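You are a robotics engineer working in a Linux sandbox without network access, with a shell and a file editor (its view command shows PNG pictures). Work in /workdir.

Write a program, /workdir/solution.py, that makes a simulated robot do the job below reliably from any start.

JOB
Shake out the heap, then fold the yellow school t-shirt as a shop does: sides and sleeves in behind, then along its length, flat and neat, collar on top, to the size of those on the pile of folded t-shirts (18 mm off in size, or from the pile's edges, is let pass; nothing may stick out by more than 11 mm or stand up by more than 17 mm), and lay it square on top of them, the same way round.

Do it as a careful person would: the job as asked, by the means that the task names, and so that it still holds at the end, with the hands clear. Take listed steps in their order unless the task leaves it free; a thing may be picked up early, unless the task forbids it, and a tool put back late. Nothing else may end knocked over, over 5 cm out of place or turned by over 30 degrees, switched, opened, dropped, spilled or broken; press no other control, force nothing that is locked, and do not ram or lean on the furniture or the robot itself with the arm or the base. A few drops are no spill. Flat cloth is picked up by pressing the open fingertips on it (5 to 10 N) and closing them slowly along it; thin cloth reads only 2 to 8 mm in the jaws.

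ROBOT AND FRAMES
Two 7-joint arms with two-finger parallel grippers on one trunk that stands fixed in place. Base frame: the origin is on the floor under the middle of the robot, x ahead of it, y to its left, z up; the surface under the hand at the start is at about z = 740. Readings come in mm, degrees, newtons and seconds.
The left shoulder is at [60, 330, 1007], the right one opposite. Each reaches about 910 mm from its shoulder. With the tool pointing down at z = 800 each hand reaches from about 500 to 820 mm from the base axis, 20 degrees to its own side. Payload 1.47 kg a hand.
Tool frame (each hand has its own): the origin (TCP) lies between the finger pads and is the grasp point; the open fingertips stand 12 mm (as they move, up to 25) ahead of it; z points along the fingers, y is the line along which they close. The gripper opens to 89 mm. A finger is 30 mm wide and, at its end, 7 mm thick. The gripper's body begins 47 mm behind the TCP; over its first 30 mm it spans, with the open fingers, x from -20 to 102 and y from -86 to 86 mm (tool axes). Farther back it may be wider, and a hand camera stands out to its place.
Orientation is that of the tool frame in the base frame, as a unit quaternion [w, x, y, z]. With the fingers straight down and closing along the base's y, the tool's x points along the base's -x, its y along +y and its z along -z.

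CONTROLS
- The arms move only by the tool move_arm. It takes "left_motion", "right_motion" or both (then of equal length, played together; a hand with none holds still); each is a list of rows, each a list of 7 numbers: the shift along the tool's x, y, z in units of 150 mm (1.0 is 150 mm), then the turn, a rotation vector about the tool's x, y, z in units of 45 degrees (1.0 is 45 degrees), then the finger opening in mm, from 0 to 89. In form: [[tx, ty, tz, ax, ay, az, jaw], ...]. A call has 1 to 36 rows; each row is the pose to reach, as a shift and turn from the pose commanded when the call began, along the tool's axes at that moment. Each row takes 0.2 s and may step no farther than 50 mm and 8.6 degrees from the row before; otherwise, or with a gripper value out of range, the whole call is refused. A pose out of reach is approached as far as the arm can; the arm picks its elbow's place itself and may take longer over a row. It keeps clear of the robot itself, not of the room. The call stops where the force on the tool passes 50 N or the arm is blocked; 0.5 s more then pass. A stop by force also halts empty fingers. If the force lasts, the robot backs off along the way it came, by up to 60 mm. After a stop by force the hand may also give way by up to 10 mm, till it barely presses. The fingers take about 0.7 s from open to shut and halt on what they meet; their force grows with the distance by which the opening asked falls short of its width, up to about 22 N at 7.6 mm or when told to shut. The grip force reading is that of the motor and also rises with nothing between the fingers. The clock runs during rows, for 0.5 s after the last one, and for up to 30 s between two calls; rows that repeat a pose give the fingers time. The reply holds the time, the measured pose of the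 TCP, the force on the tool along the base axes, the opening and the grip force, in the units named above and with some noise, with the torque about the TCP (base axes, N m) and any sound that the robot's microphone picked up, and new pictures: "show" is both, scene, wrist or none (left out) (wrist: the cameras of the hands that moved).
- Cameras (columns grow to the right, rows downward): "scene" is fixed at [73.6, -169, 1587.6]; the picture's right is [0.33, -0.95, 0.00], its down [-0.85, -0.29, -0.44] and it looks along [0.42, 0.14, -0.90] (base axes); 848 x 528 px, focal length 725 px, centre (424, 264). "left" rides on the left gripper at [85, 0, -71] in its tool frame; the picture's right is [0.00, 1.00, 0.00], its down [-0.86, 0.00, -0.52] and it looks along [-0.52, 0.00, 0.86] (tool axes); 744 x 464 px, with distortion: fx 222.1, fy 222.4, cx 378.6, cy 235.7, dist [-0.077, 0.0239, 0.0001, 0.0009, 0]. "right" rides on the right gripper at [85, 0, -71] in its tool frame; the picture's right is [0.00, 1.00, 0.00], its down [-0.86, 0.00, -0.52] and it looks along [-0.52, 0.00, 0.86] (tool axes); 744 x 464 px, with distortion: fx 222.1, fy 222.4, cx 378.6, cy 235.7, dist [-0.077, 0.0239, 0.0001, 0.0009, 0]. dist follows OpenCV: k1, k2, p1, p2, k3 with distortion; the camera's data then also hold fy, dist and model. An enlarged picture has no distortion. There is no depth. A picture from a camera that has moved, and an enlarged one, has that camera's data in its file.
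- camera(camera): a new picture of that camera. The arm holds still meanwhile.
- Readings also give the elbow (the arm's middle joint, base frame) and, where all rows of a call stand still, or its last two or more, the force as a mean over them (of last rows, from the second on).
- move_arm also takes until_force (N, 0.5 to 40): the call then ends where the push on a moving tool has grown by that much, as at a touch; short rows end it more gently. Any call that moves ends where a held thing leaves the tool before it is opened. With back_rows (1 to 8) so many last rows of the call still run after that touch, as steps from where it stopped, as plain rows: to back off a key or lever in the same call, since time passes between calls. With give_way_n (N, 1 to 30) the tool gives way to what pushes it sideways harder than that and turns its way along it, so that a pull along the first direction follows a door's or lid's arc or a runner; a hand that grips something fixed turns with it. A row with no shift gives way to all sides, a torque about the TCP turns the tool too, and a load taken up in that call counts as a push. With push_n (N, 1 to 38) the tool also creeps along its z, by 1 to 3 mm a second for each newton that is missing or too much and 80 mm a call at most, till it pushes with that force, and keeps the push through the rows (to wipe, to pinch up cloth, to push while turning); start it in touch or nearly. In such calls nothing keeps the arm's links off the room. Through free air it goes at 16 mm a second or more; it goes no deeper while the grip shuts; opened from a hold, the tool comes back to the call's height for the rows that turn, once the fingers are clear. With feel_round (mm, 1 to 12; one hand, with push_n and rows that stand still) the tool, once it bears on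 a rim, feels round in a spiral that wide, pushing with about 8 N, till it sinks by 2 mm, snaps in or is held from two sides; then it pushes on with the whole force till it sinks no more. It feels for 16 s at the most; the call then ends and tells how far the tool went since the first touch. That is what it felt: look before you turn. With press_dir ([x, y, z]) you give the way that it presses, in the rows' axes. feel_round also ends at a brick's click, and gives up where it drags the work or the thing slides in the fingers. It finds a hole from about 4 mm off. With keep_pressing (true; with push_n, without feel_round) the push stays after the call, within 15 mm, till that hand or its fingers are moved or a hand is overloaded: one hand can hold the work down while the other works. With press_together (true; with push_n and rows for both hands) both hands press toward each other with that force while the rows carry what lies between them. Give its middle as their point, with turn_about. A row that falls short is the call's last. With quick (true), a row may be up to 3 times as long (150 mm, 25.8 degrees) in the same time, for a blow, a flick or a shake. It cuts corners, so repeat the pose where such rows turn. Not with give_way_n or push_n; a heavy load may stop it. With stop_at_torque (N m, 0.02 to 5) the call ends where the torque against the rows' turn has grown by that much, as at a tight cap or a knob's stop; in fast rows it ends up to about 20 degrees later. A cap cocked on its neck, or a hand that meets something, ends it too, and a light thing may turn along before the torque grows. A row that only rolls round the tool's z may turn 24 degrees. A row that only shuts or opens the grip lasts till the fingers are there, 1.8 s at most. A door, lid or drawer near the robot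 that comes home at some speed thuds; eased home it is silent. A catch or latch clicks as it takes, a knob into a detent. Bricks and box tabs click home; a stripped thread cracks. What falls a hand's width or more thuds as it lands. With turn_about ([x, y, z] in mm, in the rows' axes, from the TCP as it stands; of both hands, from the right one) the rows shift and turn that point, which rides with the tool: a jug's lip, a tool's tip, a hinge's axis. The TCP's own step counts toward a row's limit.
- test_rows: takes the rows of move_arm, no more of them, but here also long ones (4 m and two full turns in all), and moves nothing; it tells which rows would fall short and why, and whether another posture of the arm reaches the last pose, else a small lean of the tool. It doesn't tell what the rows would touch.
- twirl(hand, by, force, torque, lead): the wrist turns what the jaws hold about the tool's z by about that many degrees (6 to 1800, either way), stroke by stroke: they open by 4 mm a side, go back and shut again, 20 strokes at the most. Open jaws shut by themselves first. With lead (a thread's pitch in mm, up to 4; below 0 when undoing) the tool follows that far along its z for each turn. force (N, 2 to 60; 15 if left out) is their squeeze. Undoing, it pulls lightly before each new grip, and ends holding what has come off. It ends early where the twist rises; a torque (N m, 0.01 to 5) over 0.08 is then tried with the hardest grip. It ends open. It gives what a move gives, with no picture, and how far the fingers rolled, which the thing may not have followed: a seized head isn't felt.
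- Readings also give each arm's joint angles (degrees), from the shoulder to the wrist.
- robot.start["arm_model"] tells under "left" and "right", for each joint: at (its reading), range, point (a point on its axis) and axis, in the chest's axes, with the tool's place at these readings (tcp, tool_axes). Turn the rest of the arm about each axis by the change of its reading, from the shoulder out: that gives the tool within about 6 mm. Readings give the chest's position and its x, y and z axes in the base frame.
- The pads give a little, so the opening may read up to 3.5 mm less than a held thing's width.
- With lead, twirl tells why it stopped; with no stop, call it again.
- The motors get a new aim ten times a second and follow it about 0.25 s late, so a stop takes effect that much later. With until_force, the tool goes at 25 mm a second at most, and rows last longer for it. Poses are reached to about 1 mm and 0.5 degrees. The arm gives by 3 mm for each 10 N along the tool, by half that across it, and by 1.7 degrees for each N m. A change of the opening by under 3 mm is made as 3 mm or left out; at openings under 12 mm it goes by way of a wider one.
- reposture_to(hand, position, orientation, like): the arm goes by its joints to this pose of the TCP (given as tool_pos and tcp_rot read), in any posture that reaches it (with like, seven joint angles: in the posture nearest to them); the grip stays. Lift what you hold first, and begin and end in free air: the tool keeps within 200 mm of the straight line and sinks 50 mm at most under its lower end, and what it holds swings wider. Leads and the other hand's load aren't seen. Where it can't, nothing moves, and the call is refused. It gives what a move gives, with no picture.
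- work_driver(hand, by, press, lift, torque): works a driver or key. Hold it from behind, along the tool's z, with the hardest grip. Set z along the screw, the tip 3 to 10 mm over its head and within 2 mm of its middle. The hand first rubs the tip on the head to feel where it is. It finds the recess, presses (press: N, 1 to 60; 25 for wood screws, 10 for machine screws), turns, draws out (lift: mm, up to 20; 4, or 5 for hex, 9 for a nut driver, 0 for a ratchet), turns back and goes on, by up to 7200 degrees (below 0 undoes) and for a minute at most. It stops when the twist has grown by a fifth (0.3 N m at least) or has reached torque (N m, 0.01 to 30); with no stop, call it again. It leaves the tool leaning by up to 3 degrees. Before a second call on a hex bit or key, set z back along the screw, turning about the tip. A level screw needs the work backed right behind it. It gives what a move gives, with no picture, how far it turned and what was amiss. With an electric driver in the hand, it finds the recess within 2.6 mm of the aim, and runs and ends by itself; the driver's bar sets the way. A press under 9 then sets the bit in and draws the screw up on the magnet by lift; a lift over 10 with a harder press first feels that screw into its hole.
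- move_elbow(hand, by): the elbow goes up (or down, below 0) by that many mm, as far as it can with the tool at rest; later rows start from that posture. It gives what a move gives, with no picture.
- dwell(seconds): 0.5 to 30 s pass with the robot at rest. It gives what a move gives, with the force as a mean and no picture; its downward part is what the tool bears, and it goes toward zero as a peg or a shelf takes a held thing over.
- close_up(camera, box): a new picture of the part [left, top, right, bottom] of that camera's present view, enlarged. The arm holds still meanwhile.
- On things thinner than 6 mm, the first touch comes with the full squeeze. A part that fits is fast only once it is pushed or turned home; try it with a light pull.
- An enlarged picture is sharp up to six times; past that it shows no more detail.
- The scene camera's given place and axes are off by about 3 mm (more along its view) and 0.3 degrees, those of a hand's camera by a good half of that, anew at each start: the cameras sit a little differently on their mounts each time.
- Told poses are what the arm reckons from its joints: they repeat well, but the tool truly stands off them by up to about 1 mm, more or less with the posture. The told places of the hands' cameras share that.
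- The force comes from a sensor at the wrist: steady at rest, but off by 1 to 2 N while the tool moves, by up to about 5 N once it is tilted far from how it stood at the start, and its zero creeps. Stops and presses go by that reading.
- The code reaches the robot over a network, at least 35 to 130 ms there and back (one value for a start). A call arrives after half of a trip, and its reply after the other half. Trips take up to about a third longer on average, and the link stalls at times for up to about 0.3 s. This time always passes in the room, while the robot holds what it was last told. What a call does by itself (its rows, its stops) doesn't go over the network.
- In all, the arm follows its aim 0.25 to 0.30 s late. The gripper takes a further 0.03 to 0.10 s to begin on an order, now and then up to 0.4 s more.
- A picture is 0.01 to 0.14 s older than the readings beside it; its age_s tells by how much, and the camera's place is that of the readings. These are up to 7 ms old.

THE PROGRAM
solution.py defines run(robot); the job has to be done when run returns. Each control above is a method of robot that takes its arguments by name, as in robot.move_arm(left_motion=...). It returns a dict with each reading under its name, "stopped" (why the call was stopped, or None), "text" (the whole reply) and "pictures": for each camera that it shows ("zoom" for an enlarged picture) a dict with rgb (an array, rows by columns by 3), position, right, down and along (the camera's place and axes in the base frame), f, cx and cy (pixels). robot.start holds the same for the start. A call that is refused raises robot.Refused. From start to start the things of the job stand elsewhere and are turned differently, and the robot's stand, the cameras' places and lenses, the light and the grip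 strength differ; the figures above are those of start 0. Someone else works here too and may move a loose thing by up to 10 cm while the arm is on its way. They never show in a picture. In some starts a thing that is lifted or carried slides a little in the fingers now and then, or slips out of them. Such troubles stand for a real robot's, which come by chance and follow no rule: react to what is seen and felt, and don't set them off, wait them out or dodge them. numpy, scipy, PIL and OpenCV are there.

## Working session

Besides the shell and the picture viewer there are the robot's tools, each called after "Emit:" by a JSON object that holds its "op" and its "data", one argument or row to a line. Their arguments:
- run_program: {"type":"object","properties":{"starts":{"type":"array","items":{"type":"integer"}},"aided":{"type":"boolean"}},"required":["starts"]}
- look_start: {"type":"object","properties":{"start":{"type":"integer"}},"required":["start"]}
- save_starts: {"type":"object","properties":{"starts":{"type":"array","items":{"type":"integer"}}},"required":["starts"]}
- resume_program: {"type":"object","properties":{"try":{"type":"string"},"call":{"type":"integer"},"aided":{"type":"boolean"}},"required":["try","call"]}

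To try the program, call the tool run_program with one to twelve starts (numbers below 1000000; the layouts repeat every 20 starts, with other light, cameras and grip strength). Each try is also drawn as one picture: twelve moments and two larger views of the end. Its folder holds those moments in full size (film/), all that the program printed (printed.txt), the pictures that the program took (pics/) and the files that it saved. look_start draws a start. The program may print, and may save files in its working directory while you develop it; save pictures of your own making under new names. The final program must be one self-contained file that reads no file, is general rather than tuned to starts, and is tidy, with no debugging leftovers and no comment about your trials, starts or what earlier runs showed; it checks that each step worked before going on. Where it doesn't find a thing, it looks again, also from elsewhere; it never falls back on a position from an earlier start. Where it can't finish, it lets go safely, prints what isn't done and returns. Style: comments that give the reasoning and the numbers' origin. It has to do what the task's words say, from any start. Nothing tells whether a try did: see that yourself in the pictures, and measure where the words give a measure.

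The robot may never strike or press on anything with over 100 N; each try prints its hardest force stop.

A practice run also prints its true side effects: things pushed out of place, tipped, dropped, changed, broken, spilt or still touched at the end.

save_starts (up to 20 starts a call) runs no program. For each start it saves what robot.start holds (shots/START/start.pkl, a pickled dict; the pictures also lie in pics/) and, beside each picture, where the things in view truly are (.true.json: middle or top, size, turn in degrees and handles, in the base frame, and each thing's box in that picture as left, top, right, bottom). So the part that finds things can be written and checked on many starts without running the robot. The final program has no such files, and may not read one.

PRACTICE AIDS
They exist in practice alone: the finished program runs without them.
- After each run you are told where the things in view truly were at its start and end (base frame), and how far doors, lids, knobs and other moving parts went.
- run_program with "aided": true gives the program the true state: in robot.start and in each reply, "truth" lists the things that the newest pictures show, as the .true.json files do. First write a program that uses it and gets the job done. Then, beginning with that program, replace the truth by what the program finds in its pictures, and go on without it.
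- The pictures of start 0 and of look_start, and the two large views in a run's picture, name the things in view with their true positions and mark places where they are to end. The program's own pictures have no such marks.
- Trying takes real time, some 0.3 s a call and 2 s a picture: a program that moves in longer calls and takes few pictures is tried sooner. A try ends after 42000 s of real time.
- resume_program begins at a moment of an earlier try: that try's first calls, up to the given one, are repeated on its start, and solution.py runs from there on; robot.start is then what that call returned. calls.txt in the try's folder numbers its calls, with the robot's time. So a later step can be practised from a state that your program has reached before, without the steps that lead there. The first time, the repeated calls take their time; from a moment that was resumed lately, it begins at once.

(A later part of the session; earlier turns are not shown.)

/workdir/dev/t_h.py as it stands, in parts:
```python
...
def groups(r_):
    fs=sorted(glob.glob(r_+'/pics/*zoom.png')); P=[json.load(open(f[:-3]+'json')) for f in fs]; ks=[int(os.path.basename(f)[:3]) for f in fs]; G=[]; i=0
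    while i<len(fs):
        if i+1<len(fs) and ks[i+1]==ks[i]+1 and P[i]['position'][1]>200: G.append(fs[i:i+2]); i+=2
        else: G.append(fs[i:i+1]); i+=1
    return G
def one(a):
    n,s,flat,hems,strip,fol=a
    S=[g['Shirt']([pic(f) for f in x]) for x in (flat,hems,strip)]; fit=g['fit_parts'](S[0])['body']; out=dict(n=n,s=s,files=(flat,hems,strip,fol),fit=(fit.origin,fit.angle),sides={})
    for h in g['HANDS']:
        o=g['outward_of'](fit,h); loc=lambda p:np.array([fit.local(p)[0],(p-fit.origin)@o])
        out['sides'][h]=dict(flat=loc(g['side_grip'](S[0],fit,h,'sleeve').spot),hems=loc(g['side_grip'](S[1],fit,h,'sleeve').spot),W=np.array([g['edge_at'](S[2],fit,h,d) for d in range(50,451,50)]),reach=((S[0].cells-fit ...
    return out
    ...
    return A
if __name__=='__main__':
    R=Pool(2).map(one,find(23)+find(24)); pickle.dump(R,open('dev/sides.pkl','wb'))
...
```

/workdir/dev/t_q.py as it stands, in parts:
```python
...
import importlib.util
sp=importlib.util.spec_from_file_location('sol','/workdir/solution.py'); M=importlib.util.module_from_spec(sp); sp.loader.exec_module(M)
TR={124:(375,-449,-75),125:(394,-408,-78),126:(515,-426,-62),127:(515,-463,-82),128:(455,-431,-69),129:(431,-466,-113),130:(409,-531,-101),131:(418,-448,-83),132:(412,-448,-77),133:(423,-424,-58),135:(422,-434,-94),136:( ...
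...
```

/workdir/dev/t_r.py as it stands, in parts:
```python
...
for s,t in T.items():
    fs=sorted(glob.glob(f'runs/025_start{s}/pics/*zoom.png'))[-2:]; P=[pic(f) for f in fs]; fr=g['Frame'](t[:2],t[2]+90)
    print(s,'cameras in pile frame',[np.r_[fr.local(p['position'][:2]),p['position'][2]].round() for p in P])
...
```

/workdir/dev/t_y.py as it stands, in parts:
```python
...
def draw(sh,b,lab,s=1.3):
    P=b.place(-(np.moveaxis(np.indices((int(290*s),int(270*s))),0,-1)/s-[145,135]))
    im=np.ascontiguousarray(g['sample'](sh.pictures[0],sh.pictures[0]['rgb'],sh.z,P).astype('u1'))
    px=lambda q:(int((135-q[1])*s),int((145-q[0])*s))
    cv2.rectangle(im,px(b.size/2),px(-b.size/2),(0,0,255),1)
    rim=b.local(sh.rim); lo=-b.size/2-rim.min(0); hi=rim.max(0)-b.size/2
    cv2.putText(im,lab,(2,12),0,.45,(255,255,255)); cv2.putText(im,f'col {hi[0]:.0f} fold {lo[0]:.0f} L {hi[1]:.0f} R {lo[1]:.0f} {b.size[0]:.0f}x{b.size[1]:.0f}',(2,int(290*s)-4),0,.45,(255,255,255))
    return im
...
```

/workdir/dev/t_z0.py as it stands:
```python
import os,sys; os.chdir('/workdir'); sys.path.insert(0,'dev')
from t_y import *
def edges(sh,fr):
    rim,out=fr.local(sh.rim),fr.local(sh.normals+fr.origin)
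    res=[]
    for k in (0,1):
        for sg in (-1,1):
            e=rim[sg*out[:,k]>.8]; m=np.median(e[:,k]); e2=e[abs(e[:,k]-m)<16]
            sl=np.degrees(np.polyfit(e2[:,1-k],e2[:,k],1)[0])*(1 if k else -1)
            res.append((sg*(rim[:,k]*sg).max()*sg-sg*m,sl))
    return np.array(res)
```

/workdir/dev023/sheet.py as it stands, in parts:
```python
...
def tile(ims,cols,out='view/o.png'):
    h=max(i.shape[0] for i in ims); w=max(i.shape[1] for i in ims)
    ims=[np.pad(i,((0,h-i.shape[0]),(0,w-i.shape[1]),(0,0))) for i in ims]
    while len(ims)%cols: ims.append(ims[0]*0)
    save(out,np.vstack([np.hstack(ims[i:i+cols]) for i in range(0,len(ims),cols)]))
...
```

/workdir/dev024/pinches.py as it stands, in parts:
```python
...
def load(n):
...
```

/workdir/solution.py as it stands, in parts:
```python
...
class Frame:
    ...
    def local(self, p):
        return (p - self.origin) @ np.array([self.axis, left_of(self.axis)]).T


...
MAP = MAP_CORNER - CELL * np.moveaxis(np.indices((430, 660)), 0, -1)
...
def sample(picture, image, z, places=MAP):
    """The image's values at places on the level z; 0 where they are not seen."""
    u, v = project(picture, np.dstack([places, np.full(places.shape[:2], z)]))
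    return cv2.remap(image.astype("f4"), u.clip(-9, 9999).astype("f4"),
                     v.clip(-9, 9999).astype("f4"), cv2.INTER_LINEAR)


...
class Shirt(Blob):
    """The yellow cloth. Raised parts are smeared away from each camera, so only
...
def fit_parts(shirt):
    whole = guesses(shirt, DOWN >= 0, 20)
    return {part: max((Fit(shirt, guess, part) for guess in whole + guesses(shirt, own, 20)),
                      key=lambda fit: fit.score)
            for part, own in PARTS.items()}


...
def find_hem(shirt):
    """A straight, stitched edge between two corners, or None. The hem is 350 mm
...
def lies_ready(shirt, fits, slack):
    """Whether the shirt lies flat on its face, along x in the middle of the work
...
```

View /workdir/view/o.png

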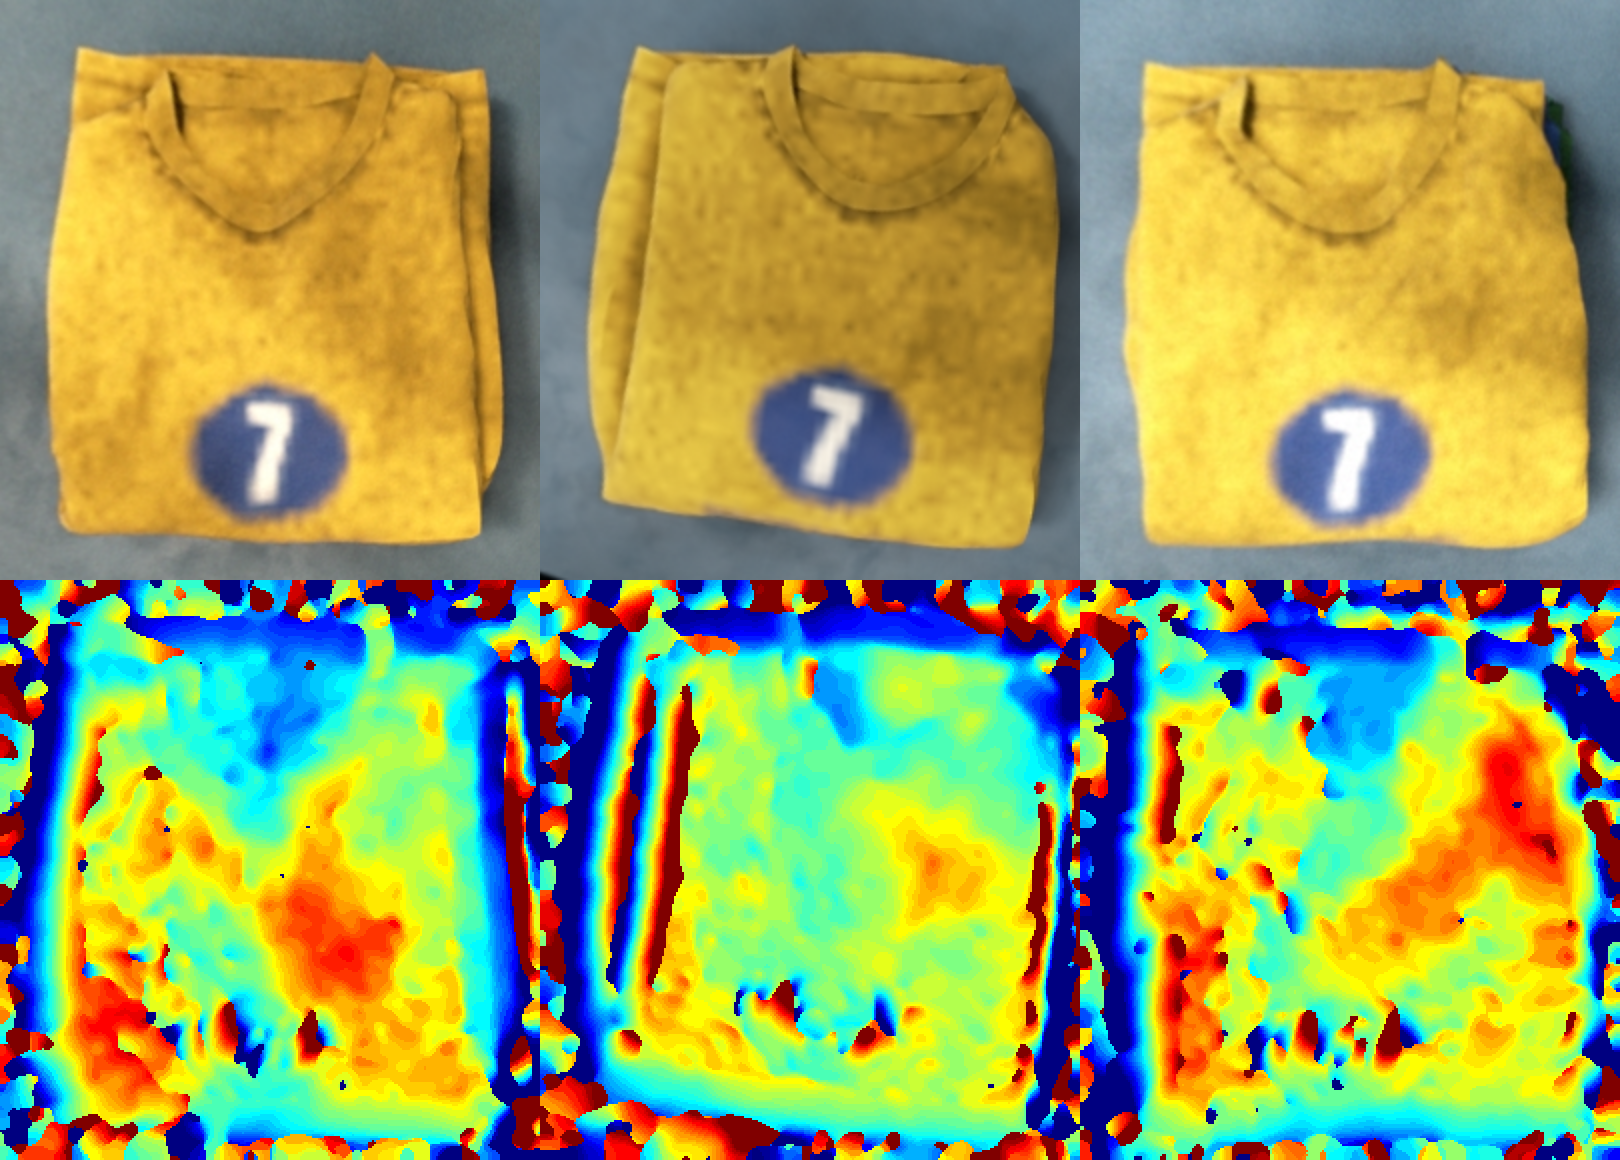

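View /workdir/runs/025_start148/film.png

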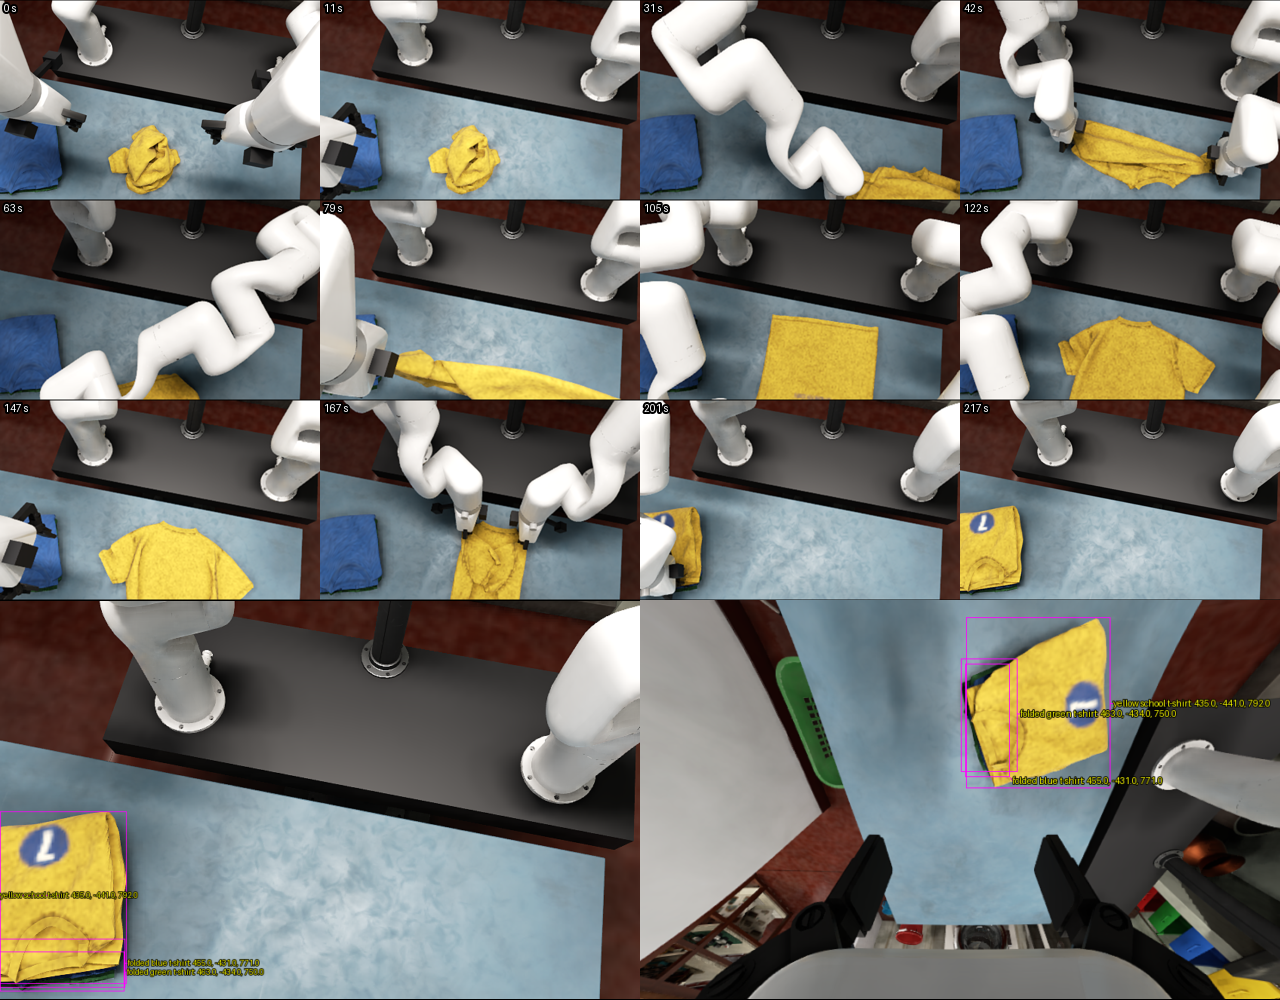

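```bash
cd /workdir; for f in runs/021_start*/log.txt; do echo $f; grep "SNAP placed\|SNAP stereo\|SNAP pat\|RESULT\|BLUE" $f | tail -3 | cut -c1-420; done | head -60; python - <<'E'
import json,glob
f=sorted(glob.glob('/workdir/shots/*/pics/*.true.json'))[0]; print(f); print(open(f).read()[:2500])
E
```

```text
runs/021_start84/log.txt
SNAP placed n 98 own [[484.0, -399.0, 791.0], [492.0, -471.0, 787.0], [357.0, -438.0, 786.0], [385.0, -485.0, 793.0]] neck [482.0, -442.0, 793.0] open 0.3 top 818.0 mid [370.0, -456.0, 791.0] corners [[481.0, -336.0, 791.0], [250.0, -373.0, 800.0], [289.0, -580.0, 799.0], [514.0, -525.0, 786.0]]
RESULT off [2.5, -6.9] turn -4.3 size [235.5, 218.9] bulge 3.9 edges 11.7 extent [-123.5, -119.5] [129.9, 109.6] pile [243.9, 215.6]
SNAP stereo n 100 own [[484.0, -399.0, 791.0], [492.0, -471.0, 787.0], [357.0, -438.0, 786.0], [385.0, -485.0, 793.0]] neck [482.0, -442.0, 793.0] open 0.3 top 818.0 mid [370.0, -456.0, 791.0] corners [[481.0, -336.0, 791.0], [250.0, -373.0, 800.0], [289.0, -580.0, 799.0], [514.0, -525.0, 786.0]]
runs/021_start85/log.txt
SNAP placed n 86 own [[490.0, -347.0, 785.0], [513.0, -428.0, 792.0], [358.0, -376.0, 791.0], [359.0, -418.0, 786.0]] neck [504.0, -390.0, 789.0] open 0.3 top 816.0 mid [379.0, -405.0, 792.0] corners [[500.0, -279.0, 792.0], [263.0, -315.0, 786.0], [300.0, -528.0, 794.0], [533.0, -478.0, 783.0]]
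RESULT off [1.1, 6.3] turn 0.5 size [241.0, 222.2] bulge 8.7 edges 11.8 extent [-125.2, -109.2] [129.4, 120.2] pile [244.9, 216.8]
SNAP stereo n 88 own [[490.0, -347.0, 785.0], [513.0, -428.0, 792.0], [358.0, -376.0, 791.0], [359.0, -418.0, 786.0]] neck [504.0, -390.0, 789.0] open 0.3 top 816.0 mid [379.0, -405.0, 792.0] corners [[500.0, -279.0, 792.0], [263.0, -315.0, 786.0], [300.0, -528.0, 794.0], [533.0, -478.0, 783.0]]
runs/021_start86/log.txt
SNAP placed n 106 own [[591.0, -357.0, 789.0], [634.0, -419.0, 790.0], [490.0, -398.0, 796.0], [520.0, -460.0, 786.0]] neck [614.0, -382.0, 788.0] open 0.3 top 813.0 mid [510.0, -431.0, 791.0] corners [[579.0, -281.0, 784.0], [378.0, -378.0, 786.0], [459.0, -571.0, 787.0], [667.0, -464.0, 780.0]]
RESULT off [3.4, -0.8] turn 0.4 size [231.8, 220.9] bulge 6.4 edges 10.1 extent [-118.3, -117.0] [124.8, 113.8] pile [241.6, 213.8]
SNAP stereo n 108 own [[591.0, -357.0, 789.0], [634.0, -419.0, 790.0], [490.0, -398.0, 796.0], [520.0, -460.0, 786.0]] neck [614.0, -382.0, 788.0] open 0.3 top 813.0 mid [510.0, -431.0, 791.0] corners [[579.0, -281.0, 784.0], [378.0, -378.0, 786.0], [459.0, -571.0, 787.0], [667.0, -464.0, 780.0]]
runs/021_start87/log.txt
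SNAP placed n 72 own [[614.0, -440.0, 787.0], [627.0, -517.0, 788.0], [510.0, -440.0, 791.0], [531.0, -516.0, 786.0]] neck [637.0, -475.0, 786.0] open 0.3 top 814.0 mid [512.0, -475.0, 792.0] corners [[630.0, -366.0, 784.0], [410.0, -370.0, 788.0], [411.0, -586.0, 792.0], [639.0, -564.0, 784.0]]
RESULT off [3.4, -9.2] turn -2.5 size [233.5, 222.8] bulge 7.1 edges 14.0 extent [-123.2, -122.2] [128.7, 109.2] pile [245.4, 216.5]
SNAP stereo n 74 own [[614.0, -440.0, 787.0], [627.0, -517.0, 788.0], [510.0, -440.0, 791.0], [531.0, -516.0, 786.0]] neck [637.0, -475.0, 786.0] open 0.3 top 814.0 mid [512.0, -475.0, 792.0] corners [[630.0, -366.0, 784.0], [410.0, -370.0, 788.0], [411.0, -586.0, 792.0], [639.0, -564.0, 784.0]]
runs/021_start88/log.txt
BLUE [455.0, -431.0, 771.0] 21.0
runs/021_start89/log.txt
SNAP placed n 99 own [[535.0, -491.0, 791.0], [501.0, -572.0, 793.0], [440.0, -455.0, 787.0], [370.0, -434.0, 787.0]] neck [535.0, -503.0, 793.0] open 0.3 top 813.0 mid [419.0, -466.0, 792.0] corners [[370.0, -327.0, 794.0], [280.0, -520.0, 792.0], [481.0, -618.0, 780.0], [587.0, -437.0, 785.0]]
RESULT off [0.1, -3.2] turn -2.3 size [235.3, 226.6] bulge 6.4 edges 10.8 extent [-123.4, -118.5] [127.8, 115.2] pile [244.9, 215.5]
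SNAP stereo n 101 own [[535.0, -491.0, 791.0], [501.0, -572.0, 793.0], [440.0, -455.0, 787.0], [370.0, -434.0, 787.0]] neck [535.0, -503.0, 793.0] open 0.3 top 813.0 mid [419.0, -466.0, 792.0] corners [[370.0, -327.0, 794.0], [280.0, -520.0, 792.0], [481.0, -618.0, 780.0], [587.0, -437.0, 785.0]]
runs/021_start90/log.txt
BLUE [408.0, -531.0, 771.0] -11.0
RESULT off [-3.4, 1.3] turn -1.6 size [236.5, 225.0] bulge 7.7 edges 8.7 extent [-131.3, -113.8] [125.4, 117.0] pile [245.2, 216.6]
SNAP stereo n 94 own [[524.0, -531.0, 789.0], [491.0, -601.0, 790.0], [402.0, -490.0, 792.0], [379.0, -545.0, 786.0]] neck [517.0, -555.0, 790.0] open 0.3 top 810.0 mid [396.0, -527.0, 791.0] corners [[327.0, -401.0, 786.0], [270.0, -611.0, 789.0], [490.0, -657.0, 782.0], [551.0, -461.0, 791.0]]
runs/021_start91/log.txt
BLUE [418.0, -448.0, 771.0] 7.0
RESULT off [9.4, 2.7] turn -0.6 size [231.1, 221.4] bulge 10.8 edges 15.3 extent [-112.4, -115.7] [136.5, 118.5] pile [242.9, 215.1]
SNAP stereo n 107 own [[535.0, -408.0, 796.0], [545.0, -470.0, 793.0], [398.0, -429.0, 797.0], [358.0, -448.0, 794.0]] neck [537.0, -443.0, 800.0] open 0.3 top 814.0 mid [414.0, -447.0, 792.0] corners [[549.0, -336.0, 783.0], [309.0, -344.0, 784.0], [323.0, -556.0, 790.0], [558.0, -527.0, 782.0]]
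runs/021_start92/log.txt
SNAP placed n 107 own [[508.0, -388.0, 788.0], [502.0, -462.0, 787.0], [372.0, -414.0, 797.0], [365.0, -470.0, 793.0]] neck [505.0, -415.0, 792.0] open 0.3 top 816.0 mid [391.0, -445.0, 792.0] corners [[512.0, -316.0, 792.0], [271.0, -365.0, 794.0], [318.0, -575.0, 798.0], [545.0, -507.0, 785.0]]
RESULT off [-3.2, 9.3] turn 1.2 size [242.6, 216.0] bulge 9.8 edges 13.6 extent [-130.5, -105.3] [125.9, 121.3] pile [243.9, 215.5]
SNAP stereo n 109 own [[508.0, -388.0, 788.0], [502.0, -462.0, 787.0], [372.0, -414.0, 797.0], [365.0, -470.0, 793.0]] neck [505.0, -415.0, 792.0] open 0.3 top 816.0 mid [391.0, -445.0, 792.0] corners [[512.0, -316.0, 792.0], [271.0, -365.0, 794.0], [318.0, -575.0, 798.0], [545.0, -507.0, 785.0]]
runs/021_start93/log.txt
SNAP placed n 110 own [[486.0, -314.0, 791.0], [522.0, -384.0, 793.0], [361.0, -456.0, 787.0], [357.0, -434.0, 788.0]] neck [504.0, -362.0, 788.0] open 0.3 top 815.0 mid [400.0, -418.0, 792.0] corners [[465.0, -259.0, 773.0], [269.0, -385.0, 780.0], [373.0, -564.0, 789.0], [570.0, -432.0, 785.0]]
RESULT off [0.8, 12.8] turn 4.7 size [238.6, 219.6] bulge 9.2 edges 17.4 extent [-119.5, -111.0] [123.9, 124.9] pile [242.9, 215.0]
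SNAP stereo n 112 own [[486.0, -314.0, 791.0], [522.0, -384.0, 793.0], [361.0, -456.0, 787.0], [357.0, -434.0, 788.0]] neck [504.0, -362.0, 788.0] open 0.3 top 815.0 mid [400.0, -418.0, 792.0] corners [[465.0, -259.0, 773.0], [269.0, -385.0, 780.0], [373.0, -564.0, 789.0], [570.0, -432.0, 785.0]]
runs/021_start94/log.txt
SNAP placed n 78 own [[617.0, -385.0, 789.0], [626.0, -462.0, 791.0], [488.0, -428.0, 786.0], [512.0, -479.0, 790.0]] neck [619.0, -415.0, 789.0] open 0.3 top 811.0 mid [506.0, -443.0, 791.0] corners [[604.0, -318.0, 774.0], [380.0, -358.0, 799.0], [432.0, -577.0, 794.0], [645.0, -497.0, 781.0]]
RESULT off [7.9, -13.6] turn -6.6 size [226.8, 226.3] bulge 9.3 edges 23.6 extent [-122.8, -131.5] [135.2, 114.4] pile [244.0, 215.7]
SNAP stereo n 80 own [[617.0, -385.0, 789.0], [626.0, -462.0, 791.0], [488.0, -428.0, 786.0], [512.0, -479.0, 790.0]] neck [619.0, -415.0, 789.0] open 0.3 top 811.0 mid [506.0, -443.0, 791.0] corners [[604.0, -318.0, 774.0], [380.0, -358.0, 799.0], [432.0, -577.0, 794.0], [645.0, -497.0, 781.0]]
runs/021_start95/log.txt
BLUE [422.0, -434.0, 771.0] -4.0
/workdir/shots/0/pics/000_left.true.json
{"time_s": 0.0, "things": [{"name": "yellow school t-shirt", "centre": [419.0, -60.0, 775.0], "corners": [[457.0, 25.0, 750.0], [310.0, 8.0, 744.0], [391.0, -160.0, 746.0], [516.0, -126.0, 750.0]], "top_z": 868.0, "own_corners": [[338.0, -55.0, 742.0], [414.0, -37.0, 741.0], [436.0, -158.0, 741.0], [358.0, 13.0, 743.0]], "lies_open": 0.17, "neck": [510.0, -113.0, 741.0], "box": [174, 65, 314, 215]}, {"name": "folded blue t-shirt", "centre": [505.0, -482.0, 771.0], "size": [215.0, 244.0, 21.0], "yaw": -57.0, "tilt": 0, "foot_top_z": [761.0, 781.0], "box": [-220, 82, 125, 276]}, {"name": "folded green t-shirt", "centre": [513.0, -484.0, 750.0],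 "size": [215.0, 244.0, 21.0], "yaw": -60.0, "tilt": 0, "foot_top_z": [740.0, 761.0], "box": [-76, 109, 139, 266]}]}
```

```bash
cd /workdir; cat > dev/t_s.py <<'E'
import os,sys; os.chdir('/workdir'); sys.path.insert(0,'dev')
from t_h import *
import importlib.util
sp=importlib.util.spec_from_file_location('sol','/workdir/solution.py'); M=importlib.util.module_from_spec(sp); sp.loader.exec_module(M)
def f(x):
    P=[pic(f) for f in x]; lab=os.path.basename(x[0])[:3]; z=743
    ims=[M.sample(p,p['rgb'],z).astype('u1') for p in P]
    im=ims[0] if len(P)==1 else np.where((M.MAP[...,1]>40)[...,None],ims[0],ims[1])
    im=np.ascontiguousarray(cv2.resize(im[40:400,30:440],None,fx=.62,fy=.62,interpolation=cv2.INTER_AREA))
    try:
        sh=M.Shirt(P); F=M.fit_parts(sh); h=M.find_hem(sh); fit=F['body']; a=fit.local(sh.cells)[:,1]
        lab+=' b%.2f t%.2f h%s r%s'%(fit.shown,F['top'].shown,h and round(h.width),''.join(str(int(M.lies_ready(sh,F,k))) for k in (1,1.5,2)))
    except Exception as e: lab+=' -'
    cv2.putText(im,lab,(2,12),0,.42,(255,255,255)); return im
if __name__=='__main__':
    G=[x for s in sys.argv[1:] for x in groups(f'runs/025_start{s}') if len(x)==2]
    tile(Pool(2).map(f,G),7)
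E
python dev/t_s.py 159 147
```

```text
(no output)
```

View /workdir/view/o.png

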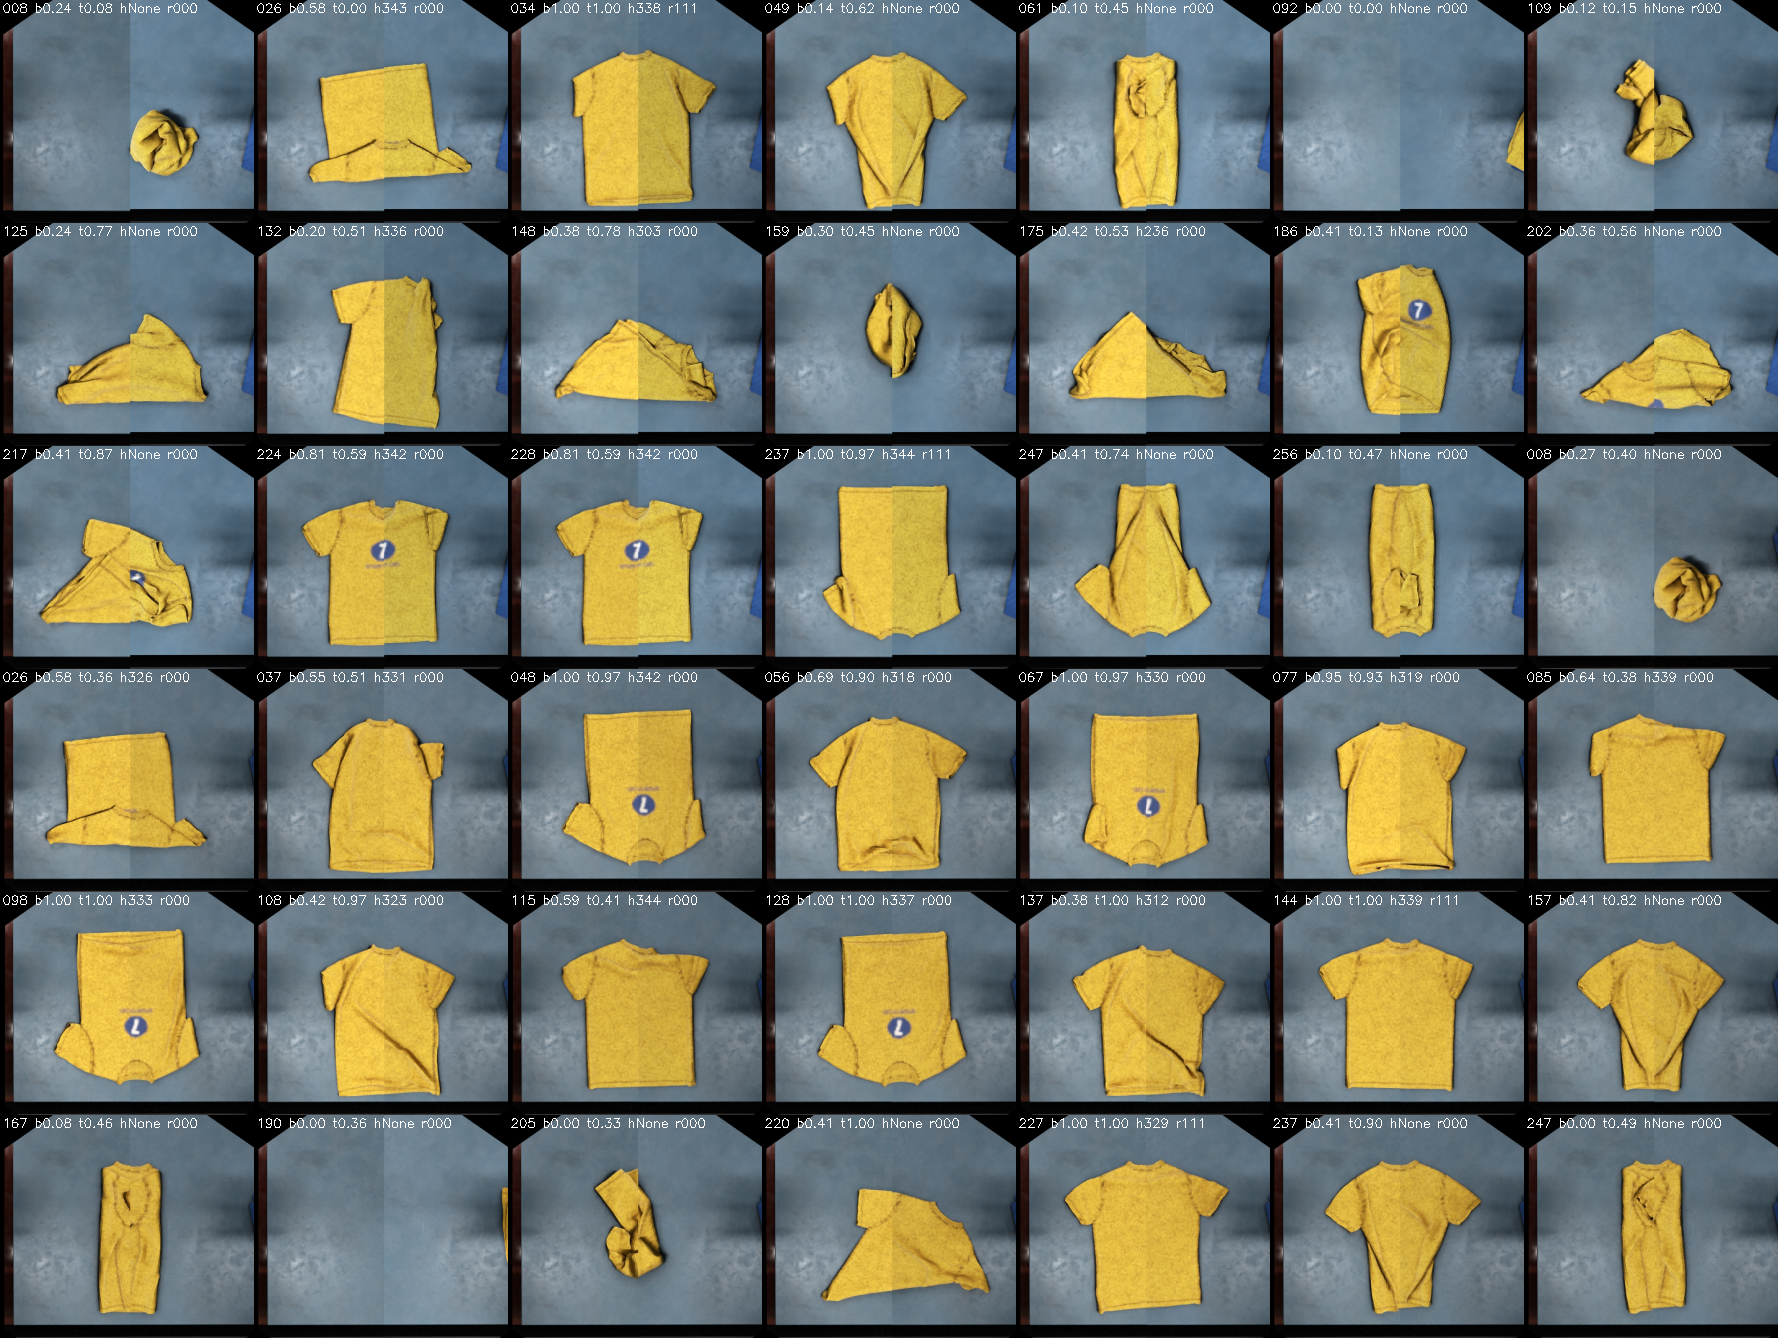

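```bash
cd /workdir; cat > dev/t_t.py <<'E'
import os,sys; os.chdir('/workdir'); sys.path.insert(0,'dev')
from t_h import *
import importlib.util
sp=importlib.util.spec_from_file_location('sol','/workdir/solution.py'); M=importlib.util.module_from_spec(sp); sp.loader.exec_module(M)
T=pickle.load(open('dev/tows.pkl','rb'))
def f(t):
    r_=os.path.dirname(os.path.dirname(t['files'][0])); G=groups(r_); i=[k for k,x in enumerate(G) if x[0]==t['files'][0]][0]
    if len(G[i-1])==1: x=[G[i-4],G[i-3],G[i-2]+G[i-1]]
    else: x=G[i-3:i]
    r=one((0,t['s'],*x,G[i])); return t,r
if __name__=='__main__':
    R=Pool(2).map(f,[t for t in T if t['s']>=140]); ims=[]; A=[]
    for t,r in R:
        S=list(r['sides'].values()); W=S[0]['W']+S[1]['W']
        print(t['s'],'dir %2d'%t['dir'],'out',[round(d['hems'][1]) for d in S],'L',S[0]['W'].round().astype(int),'R',S[1]['W'].round().astype(int),'sum top %.0f low %.0f'%(W[:4].mean(),W[5:].mean()),'folded %.0f placed %.0f'%(t['bsize'][1],t['size'][1]))
        A+=[np.r_[d['hems'][1],d['W']] for d in S]
        for k,z in ((0,751),(2,792)):
            sh,b=box(t['files'][k],z); ims.append(draw(sh,b,f"{t['s']} d{t['dir']:.0f} {'folded' if k==0 else 'placed'}",1.0))
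    A=np.array(A); print('tucked',A[A[:,0]<190].mean(0),(A[:,0]<190).sum()); print('open',A[A[:,0]>=190].mean(0),A[A[:,0]>=190].std(0))
    tile(ims,8)
E
python dev/t_t.py
```

```text
140 dir -1 out [164, 214] L [ 95  99 103 104 104 106 104 104  99] R [ 99 101  97 100 104 106 104 105 103] sum top 200 low 208 folded 217 placed 217
141 dir -1 out [217, 219] L [ 92  91  93  97  97  99 101  97  97] R [104 104 102 104 102 100 102 101  95] sum top 197 low 198 folded 212 placed 225
142 dir -1 out [200, 211] L [102 106 110 112 111 106 103 101  96] R [ 98  99 100 101 103 103 101  97  92] sum top 207 low 200 folded 210 placed 214
143 dir  1 out [217, 213] L [ 95  92  91  87  90 100 104 100  97] R [105 107 108 111 112 112 111 110 108] sum top 199 low 210 folded 212 placed 213
147 dir -1 out [218, 184] L [ 95  92  97  98  98  99 100  99  96] R [ 97  98  99  98 101 101  99  93  90] sum top 194 low 194 folded 208 placed 201
147 dir -1 out [211, 224] L [ 98 100 100 105 106 106 104 101  97] R [95 93 91 90 94 96 99 97 94] sum top 193 low 198 folded 208 placed 204
148 dir  1 out [216, 198] L [ 98 100  97  94  97 100 103 105 103] R [113 110 114 115 116 114 110 105 101] sum top 210 low 210 folded 217 placed 220
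152 dir -1 out [210, 214] L [ 93  96 101 102 102 101 102  99  98] R [101 102 101  98  99 102 103 103 102] sum top 199 low 202 folded 214 placed 208
154 dir -1 out [224, 213] L [ 94  98  98  98  98  97  98 102  99] R [105 105 101 102 105 105 108 109 107] sum top 200 low 206 folded 214 placed 211
156 dir -1 out [201, 207] L [ 94  97 100 103 105 105 102 101  96] R [105  94  98 102 105 106 103 102  99] sum top 199 low 203 folded 214 placed 210
157 dir -1 out [203, 208] L [101 102 102 101 101  99  98  98  98] R [ 93  97  94  96 100 101 101 102 100] sum top 197 low 199 folded 209 placed 208
158 dir  1 out [207, 209] L [102 103 100 102 105 104 105 103  96] R [ 94 105 106 107 107 106 103  99  94] sum top 205 low 203 folded 214 placed 216
159 dir -1 out [169, 205] L [ 89  91  94  97 100  98  97  97  92] R [104 105 106 107 111 110 107 105 102] sum top 198 low 202 folded 213 placed 206
159 dir  1 out [208, 163] L [ 99 100 101 102 105 104 101  98  93] R [ 99 102 103 104 107 108 107 106  99] sum top 203 low 204 folded 214 placed 211
tucked [170.   95.1  97.7  99.7 100.9 103.  103.4 101.6 100.   95.1] 4
open [211.1  99.2 100.  100.4 101.4 102.9 103.4 103.  101.6  98.5] [6.9 5.1 5.1 5.5 6.3 5.9 4.5 3.4 3.4 4. ]
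```

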